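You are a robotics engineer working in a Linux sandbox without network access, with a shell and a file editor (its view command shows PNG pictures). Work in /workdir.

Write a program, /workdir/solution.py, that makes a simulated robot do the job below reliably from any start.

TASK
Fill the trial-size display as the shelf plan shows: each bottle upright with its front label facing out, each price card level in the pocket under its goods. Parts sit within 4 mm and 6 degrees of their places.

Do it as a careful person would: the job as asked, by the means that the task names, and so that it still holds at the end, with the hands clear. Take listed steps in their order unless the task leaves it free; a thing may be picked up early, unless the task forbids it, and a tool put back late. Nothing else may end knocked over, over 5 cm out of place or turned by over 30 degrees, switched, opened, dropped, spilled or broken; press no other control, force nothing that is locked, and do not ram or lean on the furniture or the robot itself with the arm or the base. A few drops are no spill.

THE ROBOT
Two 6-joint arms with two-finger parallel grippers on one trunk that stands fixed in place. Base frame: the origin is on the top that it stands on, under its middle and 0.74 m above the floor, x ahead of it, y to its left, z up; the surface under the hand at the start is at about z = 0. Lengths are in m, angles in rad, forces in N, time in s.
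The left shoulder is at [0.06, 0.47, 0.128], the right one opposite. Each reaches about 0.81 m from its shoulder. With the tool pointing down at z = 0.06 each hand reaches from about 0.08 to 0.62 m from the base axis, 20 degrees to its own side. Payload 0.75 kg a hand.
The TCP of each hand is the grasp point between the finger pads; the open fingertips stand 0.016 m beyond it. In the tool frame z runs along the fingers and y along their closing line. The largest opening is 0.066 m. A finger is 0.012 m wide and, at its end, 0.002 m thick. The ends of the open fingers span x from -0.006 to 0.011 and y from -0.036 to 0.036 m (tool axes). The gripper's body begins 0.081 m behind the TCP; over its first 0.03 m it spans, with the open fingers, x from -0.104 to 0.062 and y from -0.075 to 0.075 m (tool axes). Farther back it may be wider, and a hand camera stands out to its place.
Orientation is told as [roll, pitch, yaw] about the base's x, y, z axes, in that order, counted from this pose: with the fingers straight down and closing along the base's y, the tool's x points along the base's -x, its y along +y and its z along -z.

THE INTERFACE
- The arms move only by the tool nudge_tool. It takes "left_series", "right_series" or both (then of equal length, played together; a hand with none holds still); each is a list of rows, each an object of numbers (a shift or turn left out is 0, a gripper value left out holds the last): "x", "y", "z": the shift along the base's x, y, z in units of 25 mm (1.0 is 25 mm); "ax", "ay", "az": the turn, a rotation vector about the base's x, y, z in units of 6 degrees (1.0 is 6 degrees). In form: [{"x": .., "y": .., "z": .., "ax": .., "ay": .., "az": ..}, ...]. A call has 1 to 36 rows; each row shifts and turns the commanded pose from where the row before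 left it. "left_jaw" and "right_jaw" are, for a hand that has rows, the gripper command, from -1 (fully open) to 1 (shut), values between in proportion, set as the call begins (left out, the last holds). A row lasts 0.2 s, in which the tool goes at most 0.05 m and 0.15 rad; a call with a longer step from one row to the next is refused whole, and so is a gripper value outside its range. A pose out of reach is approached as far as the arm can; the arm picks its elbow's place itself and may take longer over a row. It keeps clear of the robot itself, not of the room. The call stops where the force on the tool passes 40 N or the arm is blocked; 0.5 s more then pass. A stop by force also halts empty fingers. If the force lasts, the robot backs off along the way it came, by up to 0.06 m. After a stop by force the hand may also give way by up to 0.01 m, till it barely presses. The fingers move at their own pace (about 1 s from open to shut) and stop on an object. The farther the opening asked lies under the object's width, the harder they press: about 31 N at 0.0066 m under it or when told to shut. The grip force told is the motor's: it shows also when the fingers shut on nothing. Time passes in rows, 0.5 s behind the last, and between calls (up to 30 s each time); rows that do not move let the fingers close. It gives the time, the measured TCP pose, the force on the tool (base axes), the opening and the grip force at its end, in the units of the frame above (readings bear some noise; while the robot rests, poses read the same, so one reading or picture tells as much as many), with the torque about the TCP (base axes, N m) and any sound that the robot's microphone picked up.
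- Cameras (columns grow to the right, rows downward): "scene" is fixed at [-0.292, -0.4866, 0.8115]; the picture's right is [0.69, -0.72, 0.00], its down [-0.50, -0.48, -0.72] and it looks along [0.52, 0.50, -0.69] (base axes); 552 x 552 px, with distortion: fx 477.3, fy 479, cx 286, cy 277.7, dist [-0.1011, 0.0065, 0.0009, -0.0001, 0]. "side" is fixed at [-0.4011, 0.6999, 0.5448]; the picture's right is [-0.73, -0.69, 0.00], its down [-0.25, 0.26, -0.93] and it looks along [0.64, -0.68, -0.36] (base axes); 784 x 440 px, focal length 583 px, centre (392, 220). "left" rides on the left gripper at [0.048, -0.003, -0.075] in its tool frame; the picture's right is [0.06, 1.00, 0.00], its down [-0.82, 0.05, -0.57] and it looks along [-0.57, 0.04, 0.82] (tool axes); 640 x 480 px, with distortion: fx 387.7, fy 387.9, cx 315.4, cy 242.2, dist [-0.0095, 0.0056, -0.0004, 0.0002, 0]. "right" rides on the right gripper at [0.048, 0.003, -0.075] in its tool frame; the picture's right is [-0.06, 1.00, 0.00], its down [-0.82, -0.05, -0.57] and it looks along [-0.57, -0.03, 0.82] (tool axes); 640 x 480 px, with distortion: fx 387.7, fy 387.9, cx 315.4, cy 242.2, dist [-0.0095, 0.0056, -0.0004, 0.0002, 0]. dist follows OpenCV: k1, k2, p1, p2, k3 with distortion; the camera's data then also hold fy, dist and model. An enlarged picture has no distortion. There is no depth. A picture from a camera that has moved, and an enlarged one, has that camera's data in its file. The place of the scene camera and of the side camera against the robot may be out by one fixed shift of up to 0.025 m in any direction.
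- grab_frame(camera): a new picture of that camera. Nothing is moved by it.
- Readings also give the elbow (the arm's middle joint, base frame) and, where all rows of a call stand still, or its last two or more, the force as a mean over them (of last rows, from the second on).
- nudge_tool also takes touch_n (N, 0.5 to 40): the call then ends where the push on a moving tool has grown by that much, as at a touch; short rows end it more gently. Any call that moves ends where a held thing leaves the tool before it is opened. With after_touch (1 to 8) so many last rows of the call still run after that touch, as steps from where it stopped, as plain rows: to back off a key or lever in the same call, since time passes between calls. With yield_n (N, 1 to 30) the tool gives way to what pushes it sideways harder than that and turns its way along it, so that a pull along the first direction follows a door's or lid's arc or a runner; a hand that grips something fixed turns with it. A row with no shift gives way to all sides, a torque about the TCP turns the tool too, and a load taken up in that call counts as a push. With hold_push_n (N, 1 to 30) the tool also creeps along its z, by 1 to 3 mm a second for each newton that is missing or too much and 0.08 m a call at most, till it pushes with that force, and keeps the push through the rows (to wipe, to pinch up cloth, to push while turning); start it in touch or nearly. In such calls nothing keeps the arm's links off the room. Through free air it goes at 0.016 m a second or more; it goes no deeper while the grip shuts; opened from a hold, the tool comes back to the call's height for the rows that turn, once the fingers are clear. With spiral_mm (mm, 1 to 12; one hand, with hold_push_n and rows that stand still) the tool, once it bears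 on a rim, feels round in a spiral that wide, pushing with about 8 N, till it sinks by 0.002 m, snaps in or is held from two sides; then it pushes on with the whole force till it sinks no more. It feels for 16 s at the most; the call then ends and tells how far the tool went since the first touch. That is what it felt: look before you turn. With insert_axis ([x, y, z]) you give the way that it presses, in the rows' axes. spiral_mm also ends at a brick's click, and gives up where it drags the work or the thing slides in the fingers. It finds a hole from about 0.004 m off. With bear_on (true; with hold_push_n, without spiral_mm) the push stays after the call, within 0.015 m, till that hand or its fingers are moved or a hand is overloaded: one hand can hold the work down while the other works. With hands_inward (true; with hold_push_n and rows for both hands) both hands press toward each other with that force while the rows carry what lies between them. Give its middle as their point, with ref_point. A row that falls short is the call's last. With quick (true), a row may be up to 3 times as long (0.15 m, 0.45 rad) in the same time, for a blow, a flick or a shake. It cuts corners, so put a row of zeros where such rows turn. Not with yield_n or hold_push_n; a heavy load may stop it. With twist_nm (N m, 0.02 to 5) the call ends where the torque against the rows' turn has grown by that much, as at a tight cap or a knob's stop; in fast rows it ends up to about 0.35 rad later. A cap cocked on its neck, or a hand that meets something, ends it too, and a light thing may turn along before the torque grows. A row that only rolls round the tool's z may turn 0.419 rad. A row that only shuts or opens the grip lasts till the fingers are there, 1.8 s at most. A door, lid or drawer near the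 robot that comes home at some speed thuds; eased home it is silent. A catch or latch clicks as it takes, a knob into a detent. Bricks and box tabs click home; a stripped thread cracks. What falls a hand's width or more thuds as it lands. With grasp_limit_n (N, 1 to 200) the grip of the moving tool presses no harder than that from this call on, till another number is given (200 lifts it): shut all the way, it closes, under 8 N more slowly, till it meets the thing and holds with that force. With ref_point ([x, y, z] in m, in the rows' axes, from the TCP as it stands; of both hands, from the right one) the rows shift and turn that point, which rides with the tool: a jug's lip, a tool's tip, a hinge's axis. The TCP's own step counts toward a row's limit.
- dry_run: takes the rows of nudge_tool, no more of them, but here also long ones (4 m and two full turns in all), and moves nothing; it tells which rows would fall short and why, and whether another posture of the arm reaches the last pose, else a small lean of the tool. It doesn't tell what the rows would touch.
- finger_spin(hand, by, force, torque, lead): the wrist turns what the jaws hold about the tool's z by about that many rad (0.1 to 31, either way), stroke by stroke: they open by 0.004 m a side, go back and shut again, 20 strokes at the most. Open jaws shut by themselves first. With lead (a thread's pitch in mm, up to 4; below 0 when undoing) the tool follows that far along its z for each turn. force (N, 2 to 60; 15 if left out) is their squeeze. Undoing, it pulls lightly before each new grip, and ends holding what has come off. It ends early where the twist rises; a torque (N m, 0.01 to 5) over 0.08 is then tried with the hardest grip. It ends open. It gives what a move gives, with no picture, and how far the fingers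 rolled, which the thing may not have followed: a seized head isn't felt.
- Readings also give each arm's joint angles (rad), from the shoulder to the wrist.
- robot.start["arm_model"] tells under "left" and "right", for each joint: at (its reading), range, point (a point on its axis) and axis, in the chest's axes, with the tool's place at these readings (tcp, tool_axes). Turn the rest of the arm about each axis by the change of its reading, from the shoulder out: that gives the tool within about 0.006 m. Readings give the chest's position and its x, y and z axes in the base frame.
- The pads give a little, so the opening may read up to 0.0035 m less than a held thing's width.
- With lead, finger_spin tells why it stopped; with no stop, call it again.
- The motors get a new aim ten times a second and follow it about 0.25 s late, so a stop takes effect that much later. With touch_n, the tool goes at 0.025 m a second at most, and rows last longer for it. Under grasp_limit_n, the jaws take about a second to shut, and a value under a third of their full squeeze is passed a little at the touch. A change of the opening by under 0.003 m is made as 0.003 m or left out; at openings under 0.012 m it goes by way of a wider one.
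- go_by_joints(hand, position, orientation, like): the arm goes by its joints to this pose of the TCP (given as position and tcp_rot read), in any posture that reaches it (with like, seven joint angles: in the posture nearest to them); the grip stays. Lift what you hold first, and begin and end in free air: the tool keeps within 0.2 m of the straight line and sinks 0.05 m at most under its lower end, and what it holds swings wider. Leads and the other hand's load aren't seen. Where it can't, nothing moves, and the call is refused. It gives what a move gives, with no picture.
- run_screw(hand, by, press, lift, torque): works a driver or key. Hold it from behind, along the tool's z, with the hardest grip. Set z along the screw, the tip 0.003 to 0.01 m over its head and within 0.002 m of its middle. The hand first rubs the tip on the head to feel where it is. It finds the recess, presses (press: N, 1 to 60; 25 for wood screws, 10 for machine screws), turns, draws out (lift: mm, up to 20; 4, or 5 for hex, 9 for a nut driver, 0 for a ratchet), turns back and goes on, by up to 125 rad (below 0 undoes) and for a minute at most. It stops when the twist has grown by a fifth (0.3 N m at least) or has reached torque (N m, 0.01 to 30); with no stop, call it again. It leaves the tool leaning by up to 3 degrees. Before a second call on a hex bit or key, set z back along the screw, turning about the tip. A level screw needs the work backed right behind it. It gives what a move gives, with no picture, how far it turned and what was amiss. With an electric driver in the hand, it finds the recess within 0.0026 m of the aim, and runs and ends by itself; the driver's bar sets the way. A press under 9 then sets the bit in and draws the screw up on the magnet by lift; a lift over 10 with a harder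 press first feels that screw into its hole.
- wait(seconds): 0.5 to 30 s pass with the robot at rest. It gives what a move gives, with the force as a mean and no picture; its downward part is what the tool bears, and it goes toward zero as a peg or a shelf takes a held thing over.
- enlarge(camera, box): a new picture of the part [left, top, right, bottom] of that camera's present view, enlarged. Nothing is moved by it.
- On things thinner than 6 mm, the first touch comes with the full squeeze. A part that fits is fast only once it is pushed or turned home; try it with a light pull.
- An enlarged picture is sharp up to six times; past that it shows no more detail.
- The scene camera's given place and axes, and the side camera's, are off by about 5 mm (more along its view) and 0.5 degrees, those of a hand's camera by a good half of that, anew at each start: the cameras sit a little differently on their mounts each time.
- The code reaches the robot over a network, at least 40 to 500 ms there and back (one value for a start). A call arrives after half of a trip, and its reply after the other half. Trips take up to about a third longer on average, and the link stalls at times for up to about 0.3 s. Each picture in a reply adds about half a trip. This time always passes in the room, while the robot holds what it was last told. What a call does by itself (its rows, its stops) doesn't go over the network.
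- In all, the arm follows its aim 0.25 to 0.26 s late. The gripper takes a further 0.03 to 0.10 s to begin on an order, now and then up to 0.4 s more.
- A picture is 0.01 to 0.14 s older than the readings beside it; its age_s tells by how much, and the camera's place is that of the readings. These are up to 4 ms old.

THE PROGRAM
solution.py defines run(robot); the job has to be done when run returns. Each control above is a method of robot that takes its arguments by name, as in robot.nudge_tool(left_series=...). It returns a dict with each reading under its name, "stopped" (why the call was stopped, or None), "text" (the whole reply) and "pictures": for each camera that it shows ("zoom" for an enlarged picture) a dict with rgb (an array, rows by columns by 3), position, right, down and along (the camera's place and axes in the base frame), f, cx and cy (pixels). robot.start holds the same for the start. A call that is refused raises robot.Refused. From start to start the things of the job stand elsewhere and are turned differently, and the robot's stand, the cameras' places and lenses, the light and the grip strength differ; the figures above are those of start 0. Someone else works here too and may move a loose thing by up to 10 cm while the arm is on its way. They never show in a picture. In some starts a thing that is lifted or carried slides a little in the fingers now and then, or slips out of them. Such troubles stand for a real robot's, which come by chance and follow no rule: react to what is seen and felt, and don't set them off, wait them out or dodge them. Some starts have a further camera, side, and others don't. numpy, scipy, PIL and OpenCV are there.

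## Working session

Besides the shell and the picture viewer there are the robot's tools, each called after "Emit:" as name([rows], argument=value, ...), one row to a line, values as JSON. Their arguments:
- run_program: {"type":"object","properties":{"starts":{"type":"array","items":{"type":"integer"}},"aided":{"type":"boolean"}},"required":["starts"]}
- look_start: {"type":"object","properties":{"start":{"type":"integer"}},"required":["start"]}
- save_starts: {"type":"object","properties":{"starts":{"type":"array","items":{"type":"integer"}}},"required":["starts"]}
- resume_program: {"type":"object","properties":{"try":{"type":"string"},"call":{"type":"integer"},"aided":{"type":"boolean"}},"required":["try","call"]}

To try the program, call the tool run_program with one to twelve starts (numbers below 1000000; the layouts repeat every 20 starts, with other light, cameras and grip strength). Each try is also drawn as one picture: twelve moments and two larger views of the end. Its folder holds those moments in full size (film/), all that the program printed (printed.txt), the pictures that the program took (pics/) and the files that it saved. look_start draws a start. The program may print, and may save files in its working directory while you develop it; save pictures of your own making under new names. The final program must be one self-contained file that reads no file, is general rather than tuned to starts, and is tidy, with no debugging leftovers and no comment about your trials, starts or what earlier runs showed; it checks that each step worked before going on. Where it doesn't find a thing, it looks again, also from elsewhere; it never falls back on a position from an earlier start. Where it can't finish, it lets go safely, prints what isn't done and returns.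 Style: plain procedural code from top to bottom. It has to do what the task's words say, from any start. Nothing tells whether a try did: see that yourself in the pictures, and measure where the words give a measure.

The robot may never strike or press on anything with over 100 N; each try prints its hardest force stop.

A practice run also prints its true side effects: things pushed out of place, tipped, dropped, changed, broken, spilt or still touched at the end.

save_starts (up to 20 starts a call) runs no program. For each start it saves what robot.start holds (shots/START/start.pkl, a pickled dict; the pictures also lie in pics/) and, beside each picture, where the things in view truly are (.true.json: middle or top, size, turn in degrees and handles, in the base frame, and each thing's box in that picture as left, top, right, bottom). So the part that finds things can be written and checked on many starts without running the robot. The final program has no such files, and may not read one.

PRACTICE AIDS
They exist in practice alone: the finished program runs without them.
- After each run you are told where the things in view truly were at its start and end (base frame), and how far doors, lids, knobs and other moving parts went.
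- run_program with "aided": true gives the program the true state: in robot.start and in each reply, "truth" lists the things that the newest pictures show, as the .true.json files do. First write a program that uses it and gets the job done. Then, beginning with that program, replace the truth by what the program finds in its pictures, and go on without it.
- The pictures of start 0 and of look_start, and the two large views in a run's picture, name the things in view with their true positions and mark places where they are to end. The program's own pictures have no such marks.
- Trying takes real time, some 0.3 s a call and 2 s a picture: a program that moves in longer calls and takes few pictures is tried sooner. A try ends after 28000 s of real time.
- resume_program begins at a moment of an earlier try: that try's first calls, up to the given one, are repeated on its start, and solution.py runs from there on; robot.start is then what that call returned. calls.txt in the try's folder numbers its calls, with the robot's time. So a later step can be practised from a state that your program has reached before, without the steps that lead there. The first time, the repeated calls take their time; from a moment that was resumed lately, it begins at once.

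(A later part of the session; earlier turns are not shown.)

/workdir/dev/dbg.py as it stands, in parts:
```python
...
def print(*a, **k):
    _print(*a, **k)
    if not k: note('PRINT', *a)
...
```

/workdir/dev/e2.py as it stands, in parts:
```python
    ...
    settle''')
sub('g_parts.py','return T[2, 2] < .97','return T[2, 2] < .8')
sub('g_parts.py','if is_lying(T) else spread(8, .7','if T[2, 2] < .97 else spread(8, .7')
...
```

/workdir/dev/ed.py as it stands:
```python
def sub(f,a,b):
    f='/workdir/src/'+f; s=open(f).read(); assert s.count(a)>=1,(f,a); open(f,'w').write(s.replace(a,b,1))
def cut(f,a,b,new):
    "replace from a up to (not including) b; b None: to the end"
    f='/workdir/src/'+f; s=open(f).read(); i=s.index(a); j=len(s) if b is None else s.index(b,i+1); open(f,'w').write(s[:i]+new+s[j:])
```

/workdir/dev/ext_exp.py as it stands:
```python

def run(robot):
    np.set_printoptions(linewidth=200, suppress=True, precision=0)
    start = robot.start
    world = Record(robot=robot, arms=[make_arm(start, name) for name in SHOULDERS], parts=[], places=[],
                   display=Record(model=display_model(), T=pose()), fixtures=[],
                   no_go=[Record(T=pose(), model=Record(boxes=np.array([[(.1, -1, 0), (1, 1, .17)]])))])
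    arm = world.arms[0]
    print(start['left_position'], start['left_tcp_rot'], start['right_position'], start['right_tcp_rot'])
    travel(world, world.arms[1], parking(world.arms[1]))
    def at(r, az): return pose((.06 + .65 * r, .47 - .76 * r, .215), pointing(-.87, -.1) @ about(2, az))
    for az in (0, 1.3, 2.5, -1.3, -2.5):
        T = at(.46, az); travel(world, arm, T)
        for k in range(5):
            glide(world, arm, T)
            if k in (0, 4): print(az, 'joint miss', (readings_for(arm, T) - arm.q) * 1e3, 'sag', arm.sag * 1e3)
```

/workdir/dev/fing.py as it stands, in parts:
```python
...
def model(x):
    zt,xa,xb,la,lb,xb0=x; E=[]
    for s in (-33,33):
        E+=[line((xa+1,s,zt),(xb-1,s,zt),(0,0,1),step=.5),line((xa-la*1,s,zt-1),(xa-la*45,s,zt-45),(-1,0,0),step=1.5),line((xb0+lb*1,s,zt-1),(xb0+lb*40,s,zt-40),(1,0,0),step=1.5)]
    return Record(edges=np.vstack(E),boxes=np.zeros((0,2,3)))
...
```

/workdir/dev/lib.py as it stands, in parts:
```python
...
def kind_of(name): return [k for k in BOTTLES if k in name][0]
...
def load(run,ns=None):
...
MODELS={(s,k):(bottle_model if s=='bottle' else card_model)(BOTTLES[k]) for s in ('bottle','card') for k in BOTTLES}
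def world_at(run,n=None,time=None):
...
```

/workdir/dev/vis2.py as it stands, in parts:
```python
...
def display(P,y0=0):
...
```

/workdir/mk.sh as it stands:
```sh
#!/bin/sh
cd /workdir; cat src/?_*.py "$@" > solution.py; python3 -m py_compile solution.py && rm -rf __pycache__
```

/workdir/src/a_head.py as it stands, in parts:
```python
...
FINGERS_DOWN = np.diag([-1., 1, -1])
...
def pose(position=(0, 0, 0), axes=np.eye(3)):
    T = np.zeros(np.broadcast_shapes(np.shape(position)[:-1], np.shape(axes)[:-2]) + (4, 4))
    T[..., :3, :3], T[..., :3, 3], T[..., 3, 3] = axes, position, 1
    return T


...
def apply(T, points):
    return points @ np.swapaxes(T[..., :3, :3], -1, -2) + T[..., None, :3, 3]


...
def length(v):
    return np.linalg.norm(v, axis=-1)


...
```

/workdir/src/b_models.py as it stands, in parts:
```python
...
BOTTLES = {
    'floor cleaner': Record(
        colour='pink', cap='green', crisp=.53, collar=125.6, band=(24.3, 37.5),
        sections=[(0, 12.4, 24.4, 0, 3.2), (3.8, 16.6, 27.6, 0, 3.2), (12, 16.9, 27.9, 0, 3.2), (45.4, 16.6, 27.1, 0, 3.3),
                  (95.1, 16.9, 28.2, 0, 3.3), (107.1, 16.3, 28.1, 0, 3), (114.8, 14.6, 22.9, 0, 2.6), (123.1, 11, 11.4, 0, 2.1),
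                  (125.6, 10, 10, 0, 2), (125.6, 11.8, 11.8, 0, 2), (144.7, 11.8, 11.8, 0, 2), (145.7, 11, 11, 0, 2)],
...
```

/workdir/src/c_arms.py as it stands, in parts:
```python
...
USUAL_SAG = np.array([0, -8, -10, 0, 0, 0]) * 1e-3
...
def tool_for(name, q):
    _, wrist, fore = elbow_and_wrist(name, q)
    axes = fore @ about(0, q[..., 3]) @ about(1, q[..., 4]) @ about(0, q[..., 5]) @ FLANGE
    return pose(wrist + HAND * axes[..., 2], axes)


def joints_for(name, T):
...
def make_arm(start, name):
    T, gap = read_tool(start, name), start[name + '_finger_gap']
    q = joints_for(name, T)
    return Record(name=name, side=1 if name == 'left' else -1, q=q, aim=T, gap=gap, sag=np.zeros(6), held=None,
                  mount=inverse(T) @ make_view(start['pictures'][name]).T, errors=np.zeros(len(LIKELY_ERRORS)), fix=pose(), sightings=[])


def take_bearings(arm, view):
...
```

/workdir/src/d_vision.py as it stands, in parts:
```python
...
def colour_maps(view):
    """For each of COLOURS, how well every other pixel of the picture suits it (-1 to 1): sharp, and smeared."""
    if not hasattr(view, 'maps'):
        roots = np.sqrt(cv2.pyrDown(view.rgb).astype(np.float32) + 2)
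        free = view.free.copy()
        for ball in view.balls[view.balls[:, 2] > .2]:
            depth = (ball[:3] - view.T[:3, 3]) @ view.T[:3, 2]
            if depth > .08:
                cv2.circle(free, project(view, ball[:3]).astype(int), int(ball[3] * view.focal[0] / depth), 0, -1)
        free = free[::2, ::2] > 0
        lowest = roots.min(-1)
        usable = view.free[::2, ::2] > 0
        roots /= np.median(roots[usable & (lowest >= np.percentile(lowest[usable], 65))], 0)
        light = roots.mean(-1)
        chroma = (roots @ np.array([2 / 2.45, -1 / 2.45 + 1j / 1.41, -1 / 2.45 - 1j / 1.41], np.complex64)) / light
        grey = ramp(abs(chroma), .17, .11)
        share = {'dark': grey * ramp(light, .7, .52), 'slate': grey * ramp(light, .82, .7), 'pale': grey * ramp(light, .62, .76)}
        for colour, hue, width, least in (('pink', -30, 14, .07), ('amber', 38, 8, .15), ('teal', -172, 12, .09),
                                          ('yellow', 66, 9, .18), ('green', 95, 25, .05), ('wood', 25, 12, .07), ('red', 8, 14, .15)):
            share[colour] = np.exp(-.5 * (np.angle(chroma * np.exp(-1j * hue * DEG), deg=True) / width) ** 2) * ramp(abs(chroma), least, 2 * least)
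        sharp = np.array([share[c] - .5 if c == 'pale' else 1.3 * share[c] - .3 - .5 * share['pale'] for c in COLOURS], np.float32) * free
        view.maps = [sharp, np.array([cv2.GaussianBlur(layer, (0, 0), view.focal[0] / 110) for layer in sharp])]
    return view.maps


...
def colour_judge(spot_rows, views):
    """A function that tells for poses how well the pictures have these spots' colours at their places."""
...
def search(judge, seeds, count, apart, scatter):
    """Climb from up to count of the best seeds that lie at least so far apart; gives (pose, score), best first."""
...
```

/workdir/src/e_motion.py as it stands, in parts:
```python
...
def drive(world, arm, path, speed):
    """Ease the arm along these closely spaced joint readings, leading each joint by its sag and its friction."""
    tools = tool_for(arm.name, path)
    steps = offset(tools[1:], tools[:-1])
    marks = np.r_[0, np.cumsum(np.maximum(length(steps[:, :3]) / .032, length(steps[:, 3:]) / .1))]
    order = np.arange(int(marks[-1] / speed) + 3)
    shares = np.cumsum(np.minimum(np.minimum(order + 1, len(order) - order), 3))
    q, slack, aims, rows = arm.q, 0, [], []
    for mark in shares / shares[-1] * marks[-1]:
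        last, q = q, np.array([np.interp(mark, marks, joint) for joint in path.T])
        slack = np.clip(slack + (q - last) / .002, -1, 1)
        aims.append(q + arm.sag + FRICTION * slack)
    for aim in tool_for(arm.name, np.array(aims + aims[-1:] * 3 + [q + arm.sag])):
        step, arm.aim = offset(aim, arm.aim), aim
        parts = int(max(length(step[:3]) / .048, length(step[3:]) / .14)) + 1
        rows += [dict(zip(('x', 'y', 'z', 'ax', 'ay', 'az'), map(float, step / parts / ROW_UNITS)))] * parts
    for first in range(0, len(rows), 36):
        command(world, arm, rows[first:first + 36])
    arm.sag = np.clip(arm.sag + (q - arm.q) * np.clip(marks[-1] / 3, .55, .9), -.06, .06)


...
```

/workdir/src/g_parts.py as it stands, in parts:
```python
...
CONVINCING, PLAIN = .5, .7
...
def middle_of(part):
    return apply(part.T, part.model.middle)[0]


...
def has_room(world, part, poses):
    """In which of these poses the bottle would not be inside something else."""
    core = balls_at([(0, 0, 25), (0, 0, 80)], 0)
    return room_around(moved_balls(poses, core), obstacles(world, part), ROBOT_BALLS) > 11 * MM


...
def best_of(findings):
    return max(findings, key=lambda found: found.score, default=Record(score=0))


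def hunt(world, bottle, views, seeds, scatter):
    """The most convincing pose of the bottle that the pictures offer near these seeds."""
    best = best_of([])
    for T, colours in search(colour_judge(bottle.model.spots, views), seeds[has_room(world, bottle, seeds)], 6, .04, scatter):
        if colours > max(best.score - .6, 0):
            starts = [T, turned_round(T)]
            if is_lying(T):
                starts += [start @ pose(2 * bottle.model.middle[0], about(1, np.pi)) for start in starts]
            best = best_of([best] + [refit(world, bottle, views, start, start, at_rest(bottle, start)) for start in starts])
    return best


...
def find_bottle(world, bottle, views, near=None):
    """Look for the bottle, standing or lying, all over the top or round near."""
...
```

Emit:
run_program(starts=[102], aided=true)

```text
start 102: the program ran to its end; ended at 92 s after 33 calls; force stops 0; side effects: none; picture: runs/017_start102/film.png
truly, at the start (base frame, m): trial floor cleaner bottle middle [0.118, -0.145, 0.073], turned -69.0 degrees; trial floor cleaner bottle middle [0.384, 0.3, 0.073], turned -73.0 degrees; trial floor cleaner price card middle [0.202, -0.016, 0.031], turned -90.0 degrees; trial disinfectant bottle middle [0.122, 0.198, 0.066], turned 71.0 degrees; trial disinfectant bottle middle [0.525, -0.259, 0.066], turned -158.0 degrees; trial disinfectant price card middle [0.202, 0.168, 0.031], turned -90.0 degrees; trial toilet cleaner bottle middle [0.369, -0.256, 0.075], turned 44.0 degrees; trial toilet cleaner bottle middle [0.28, 0.309, 0.075], turned -96.0 degrees; trial toilet cleaner price card middle [0.202, -0.108, 0.031], turned -90.0 degrees; trial bathroom cleaner bottle middle [0.21, -0.196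, 0.073], turned 78.0 degrees; trial bathroom cleaner bottle middle [0.466, 0.289, 0.073], turned -96.0 degrees; trial bathroom cleaner price card middle [0.202, 0.076, 0.031], turned -90.0 degrees; shelf plan middle [0.59, 0.03, 0.133], turned -86.0 degrees; lavender tester bottle middle [0.3, -0.405, 0.046], turned -78.0 degrees; sandal tester bottle middle [0.22, -0.405, 0.046], turned -82.0 degrees; lime tester bottle middle [0.38, -0.405, 0.046], turned -110.0 degrees
truly, at the end (base frame, m): trial floor cleaner bottle middle [0.118, -0.145, 0.073], turned -69.0 degrees; trial floor cleaner bottle middle [0.384, 0.3, 0.073], turned -73.0 degrees; trial floor cleaner price card middle [0.202, -0.016, 0.031], turned -90.0 degrees; trial disinfectant bottle middle [0.122, 0.198, 0.066], turned 71.0 degrees; trial disinfectant bottle middle [0.525, -0.259, 0.066], turned -158.0 degrees; trial disinfectant price card middle [0.202, 0.168, 0.031], turned -90.0 degrees; trial toilet cleaner bottle middle [0.369, -0.256, 0.075], turned 44.0 degrees; trial toilet cleaner bottle middle [0.28, 0.309, 0.075], turned -96.0 degrees; trial toilet cleaner price card middle [0.202, -0.108, 0.031], turned -90.0 degrees; trial bathroom cleaner bottle middle [0.21, -0.196, 0.073], turned 78.0 degrees; trial bathroom cleaner bottle middle [0.466, 0.289, 0.073], turned -96.0 degrees; trial bathroom cleaner price card middle [0.202, 0.076, 0.031], turned -90.0 degrees; shelf plan middle [0.59, 0.03, 0.133], turned -86.0 degrees; sandal tester bottle middle [0.22, -0.405, 0.046], turned -82.0 degrees; green spray cap middle [0.235, -0.48, 0.013], turned -90.0 degrees; lavender tester bottle middle [0.3, -0.405, 0.046], turned -78.0 degrees
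[0.3493, 0.0509, 0.2507] [0.014, 0.009, -0.003] [0.2975, -0.2943, 0.3408] [-0.011, 0.009, 0.004]
0 joint miss [ 0.  1. -2.  0.  0.  1.] sag [ -7.  -4.   2.  17. -12.  -1.]
0 joint miss [-1.  1.  6.  3. -5. -3.] sag [ -7.  -2.   4.  19. -14.  -6.]
1.3 joint miss [  1. -11.   9.  -2.  -3.   1.] sag [ -7. -31.  40.  18. -51.  -2.]
1.3 joint miss [-3.  3. -4.  2.  4. -2.] sag [ -8. -30.  38.  20. -50.  -3.]
2.5 joint miss [ 0.  3.  3. -0.  0. -2.] sag [  0. -33.  52.  -7. -64.  -0.]
2.5 joint miss [ 1. -2.  3.  0. -6.  5.] sag [  1. -37.  52.  -7. -64.  -1.]
-1.3 joint miss [ 4.  7. -7. -5.  4.  0.] sag [  4.   5. -10. -10.   4.  -1.]
-1.3 joint miss [-1. -3.  4.  1. -1. -0.] sag [ 4.  2. -8. -9.  3. -2.]
-2.5 joint miss [ 4. -8. -1. -2. -0.  4.] sag [ 10.  -9.  13. -22. -23.   2.]
-2.5 joint miss [-1.  1. -1.  0.  1.  1.] sag [  9. -20.  17. -21. -25.   3.]
```

```bash
cd /workdir; python3 - <<'EOF'
import pickle
for s in range(20):
    d=pickle.load(open(f'/workdir/shots/{s}/start.pkl','rb'))
    print(s,*[d[k] for k in ('left_position','left_tcp_rot','right_position','right_tcp_rot')])
EOF
cat > dev/e3.py <<'EOF'
from ed import *
sub('c_arms.py','''    q = joints_for(name, T)
    return Record(name=name, side=1 if name == 'left' else -1, q=q, aim=T, gap=gap, sag=np.zeros(6), held=None,''','''    q = joints_for(name, T)
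    aim = tool_for(name, q + USUAL_SAG)
    if length(start[name + '_tcp_rot']) < .04:
        aim[:3, :3] = FINGERS_DOWN
    return Record(name=name, side=1 if name == 'left' else -1, q=q, aim=aim, gap=gap, sag=USUAL_SAG, held=None,''')
sub('e_motion.py',', -.06, .06)',', -.09, .09)')
EOF
cd dev; python3 e3.py; cd ..; ./mk.sh dev/ext_exp.py
```

```text
0 [0.3962, 0.4696, 0.2843] [0.002, 0.015, 0.0] [0.2939, -0.3599, 0.2901] [-0.007, 0.01, 0.002]
1 [0.3009, 0.47, 0.325] [0.002, 0.01, 0.002] [0.2739, -0.3169, 0.3579] [-0.009, 0.011, 0.0]
2 [0.3465, 0.065, 0.2506] [0.014, 0.009, -0.005] [0.2837, -0.2113, 0.3028] [-0.012, 0.01, 0.003]
3 [0.2859, 0.036, 0.2506] [0.016, 0.007, -0.005] [0.2983, -0.1888, 0.2521] [-0.011, 0.01, 0.003]
4 [0.3962, 0.4696, 0.2688] [0.004, 0.014, 0.002] [0.3915, -0.396, 0.2751] [-0.005, 0.012, 0.0]
5 [0.319, 0.1511, 0.2517] [0.013, 0.009, -0.005] [0.3458, -0.0736, 0.2503] [-0.014, 0.01, 0.004]
6 [0.3965, 0.4697, 0.2911] [0.002, 0.016, 0.002] [0.2972, -0.2937, 0.2979] [-0.007, 0.01, 0.003]
7 [0.2873, 0.0252, 0.2506] [0.014, 0.009, -0.005] [0.3259, -0.2613, 0.2526] [-0.009, 0.011, 0.002]
8 [0.2762, 0.0828, 0.2885] [0.014, 0.009, -0.005] [0.3005, -0.1855, 0.2523] [-0.01, 0.009, 0.005]
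9 [0.3299, 0.1234, 0.251] [0.012, 0.009, -0.003] [0.2967, -0.1912, 0.2524] [-0.01, 0.008, 0.005]
10 [0.3289, 0.1261, 0.2509] [0.014, 0.01, -0.005] [0.3164, -0.1549, 0.2521] [-0.009, 0.009, 0.005]
11 [0.2767, 0.0806, 0.2714] [0.012, 0.009, -0.003] [0.314, -0.1612, 0.2514] [-0.012, 0.011, 0.005]
12 [0.3433, 0.0803, 0.2509] [0.014, 0.009, -0.005] [0.3095, -0.169, 0.2517] [-0.012, 0.01, 0.006]
13 [0.3456, 0.072, 0.2504] [0.016, 0.009, -0.003] [0.2952, -0.1942, 0.2878] [-0.009, 0.009, 0.006]
14 [0.286, 0.0361, 0.2509] [0.014, 0.008, -0.005] [0.2906, -0.2009, 0.3162] [-0.005, 0.011, 0.005]
15 [0.3402, 0.0924, 0.2508] [0.014, 0.01, -0.004] [0.3196, -0.1485, 0.2519] [-0.012, 0.011, 0.005]
16 [0.3963, 0.4697, 0.2774] [0.002, 0.014, 0.001] [0.2613, -0.3626, 0.2835] [-0.005, 0.007, 0.002]
17 [0.3043, 0.2871, 0.3165] [0.007, 0.01, 0.002] [0.2857, -0.0358, 0.2509] [-0.014, 0.009, 0.005]
18 [0.3285, 0.1284, 0.2519] [0.01, 0.009, -0.005] [0.2997, -0.1866, 0.2844] [-0.011, 0.009, 0.004]
19 [0.3466, 0.065, 0.2519] [0.009, 0.007, -0.003] [0.2969, -0.1919, 0.3029] [-0.01, 0.009, 0.005]
```

Emit:
run_program(starts=[102], aided=true)

```text
start 102: the program ran to its end; ended at 91 s after 33 calls; force stops 0; side effects: none; picture: runs/018_start102/film.png
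truly, at the start (base frame, m): trial floor cleaner bottle middle [0.118, -0.145, 0.073], turned -69.0 degrees; trial floor cleaner bottle middle [0.384, 0.3, 0.073], turned -73.0 degrees; trial floor cleaner price card middle [0.202, -0.016, 0.031], turned -90.0 degrees; trial disinfectant bottle middle [0.122, 0.198, 0.066], turned 71.0 degrees; trial disinfectant bottle middle [0.525, -0.259, 0.066], turned -158.0 degrees; trial disinfectant price card middle [0.202, 0.168, 0.031], turned -90.0 degrees; trial toilet cleaner bottle middle [0.369, -0.256, 0.075], turned 44.0 degrees; trial toilet cleaner bottle middle [0.28, 0.309, 0.075], turned -96.0 degrees; trial toilet cleaner price card middle [0.202, -0.108, 0.031], turned -90.0 degrees; trial bathroom cleaner bottle middle [0.21, -0.196, 0.073], turned 78.0 degrees; trial bathroom cleaner bottle middle [0.466, 0.289, 0.073], turned -96.0 degrees; trial bathroom cleaner price card middle [0.202, 0.076, 0.031], turned -90.0 degrees; shelf plan middle [0.59, 0.03, 0.133], turned -86.0 degrees; lavender tester bottle middle [0.3, -0.405, 0.046], turned -78.0 degrees; sandal tester bottle middle [0.22, -0.405, 0.046], turned -82.0 degrees; lime tester bottle middle [0.38, -0.405, 0.046], turned -110.0 degrees
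truly, at the end (base frame, m): trial floor cleaner bottle middle [0.118, -0.145, 0.073], turned -69.0 degrees; trial floor cleaner bottle middle [0.384, 0.3, 0.073], turned -73.0 degrees; trial floor cleaner price card middle [0.202, -0.016, 0.031], turned -90.0 degrees; trial disinfectant bottle middle [0.122, 0.198, 0.066], turned 71.0 degrees; trial disinfectant bottle middle [0.525, -0.259, 0.066], turned -158.0 degrees; trial disinfectant price card middle [0.202, 0.168, 0.031], turned -90.0 degrees; trial toilet cleaner bottle middle [0.369, -0.256, 0.075], turned 44.0 degrees; trial toilet cleaner bottle middle [0.28, 0.309, 0.075], turned -96.0 degrees; trial toilet cleaner price card middle [0.202, -0.108, 0.031], turned -90.0 degrees; trial bathroom cleaner bottle middle [0.21, -0.196, 0.073], turned 78.0 degrees; trial bathroom cleaner bottle middle [0.466, 0.289, 0.073], turned -96.0 degrees; trial bathroom cleaner price card middle [0.202, 0.076, 0.031], turned -90.0 degrees; shelf plan middle [0.59, 0.03, 0.133], turned -86.0 degrees; sandal tester bottle middle [0.22, -0.405, 0.046], turned -82.0 degrees; green spray cap middle [0.235, -0.48, 0.013], turned -90.0 degrees; lavender tester bottle middle [0.3, -0.405, 0.046], turned -78.0 degrees
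[0.3493, 0.0509, 0.2507] [0.014, 0.009, -0.003] [0.2975, -0.2943, 0.3408] [-0.011, 0.009, 0.004]
0 joint miss [-1. -1.  2.  2.  2. -2.] sag [ -1. -13. -15.   5.   4.  -4.]
0 joint miss [-1.  2.  3.  2. -4. -5.] sag [ -2.  -9. -14.   5.   1.  -7.]
1.3 joint miss [ 1.  2.  1. -3.  0.  3.] sag [ -2. -17.  -5.   6. -10.  -4.]
1.3 joint miss [-0.  1. -3. -0.  3. -7.] sag [ -0. -15.  -4.   3. -10.  -3.]
2.5 joint miss [-3. -1.  7.  0. -2. -4.] sag [ -1. -19.   6.  -1. -21.  -4.]
2.5 joint miss [ 1. -1.  3. -1. -3.  1.] sag [  0. -21.   8.  -1. -17.  -1.]
-1.3 joint miss [ 0.  9. -4. -2. -2. -3.] sag [  5.  -5. -11.  -5.   1.  -3.]
-1.3 joint miss [-0. -0. -2.  0. -3.  1.] sag [  6.  -6. -13.  -3.   3.   3.]
-2.5 joint miss [ 1. -3. -8. -2. -1. -1.] sag [  5. -10.  -3.  -7.  -5.  -2.]
-2.5 joint miss [ 1. -2. -7.  0.  3.  3.] sag [  7. -15.  -3.  -7.  -6.   3.]
```

```bash
cd /workdir/dev; cat > s1.py <<'EOF'
# first-pass bottle search on recorded surveys
import lib
from lib import *
import time
def survey_of(run):
    L=pickle.load(open(f'/workdir/runs/{run}/log.pkl','rb')); n=8 if any(d['name']=='side' for d in L[:4]) else 7
    V=load(run,range(1,n+1)); w=world_at(run,n=[d['n'] for d in L if len(d['fixtures'])==3][0]); w.parts=[]
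    for d in L[:n]: V[d['n']].T=d['T1']; V[d['n']].covariance=d['cov1']
    ts={(t['name'],tuple(np.round(t['centre'],2))):t for d in L[:n] for t in d['truth']}
    y0=np.median([t['centre'][1]-dy for t in ts.values() for k,dy in (('disinfectant price',.138),('bathroom cleaner price',.046),('floor cleaner price',-.046),('toilet cleaner price',-.138)) if k in t['name']])
    F=w.display.T@pose((-.3534,-y0,0))
    truth=[(kind_of(t['name']),apply(F,np.array([t['centre']]))[0]) for t in ts.values() if 'trial' in t['name'] and 'bottle' in t['name']]
    return w,[v for v in V.values() if v.covariance[0,0]<.05**2],truth
if __name__=='__main__':
    for run in sys.argv[1:]:
        w,views,truth=survey_of(run); out=[]; t0=time.time()
        for k in BOTTLES:
            for _ in range(2):
                p=Record(sort='bottle',kind=k,model=MODELS['bottle',k]); f=find_bottle(w,p,views)
                if f.score>CONVINCING: p.T=f.T; w.parts.append(p)
                e=min(length(middle_of(f)-c) for kk,c in truth if kk==k) if f.score else 9
                out.append('%s %.2f%s'%(k[:2],f.score,'' if e<.01 else ' WRONG'))
        print(run,len(views),' '.join(out),'%.0fs'%(time.time()-t0),flush=True)
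EOF
cat > e4.py <<'EOF'
from ed import *
sub('d_vision.py','''        view.maps = [sharp, np.array([cv2.GaussianBlur(layer, (0, 0), view.focal[0] / 110) for layer in sharp])]''',
'''        smeared = np.array([cv2.GaussianBlur(layer, (0, 0), view.focal[0] / 110) for layer in sharp])
        view.maps = [sharp, np.maximum(smeared, sharp) * free]''')
sub('g_parts.py','''    best = best_of([])
    for T, colours in search(colour_judge(bottle.model.spots, views), seeds[has_room(world, bottle, seeds)], 6, .04, scatter):''',
'''    best, by_colour = best_of([]), colour_judge(bottle.model.spots, views)

    def judge(poses, rough):
        return by_colour(poses, rough) - ~has_room(world, bottle, poses)

    for T, colours in search(judge, seeds, 8, .05, scatter):''')
EOF
R="015_start103 015_start102 015_start105 015_start107 015_start117 013_start1 013_start5"; python3 e4.py; python3 s1.py $R
```

```text
015_start103 8 fl 0.73 fl 0.67 to 0.67 to 0.59 ba 0.70 ba 0.66 di 0.90 di 0.73 25s
015_start102 7 fl 0.71 fl 0.69 to 0.70 to 0.57 ba 0.68 ba 0.60 di 0.84 di 0.76 18s
015_start105 7 fl 0.74 fl 0.68 to 0.52 to 0.51 ba 0.62 ba 0.52 di 0.91 di 0.69 17s
015_start107 8 fl 0.78 fl 0.75 to 0.76 to 0.51 ba 0.66 ba 0.66 di 0.89 di 0.83 17s
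015_start117 7 fl 0.72 fl 0.72 to 0.70 to 0.69 ba 0.76 ba 0.72 di 0.94 di 0.77 19s
013_start1 8 fl 0.82 fl 0.71 to 0.62 to 0.62 ba 0.68 ba 0.66 di 0.80 di 0.66 31s
013_start5 7 fl 0.72 fl 0.71 to 0.56 to 0.54 ba 0.53 ba 0.51 di 0.87 di 0.77 21s
```

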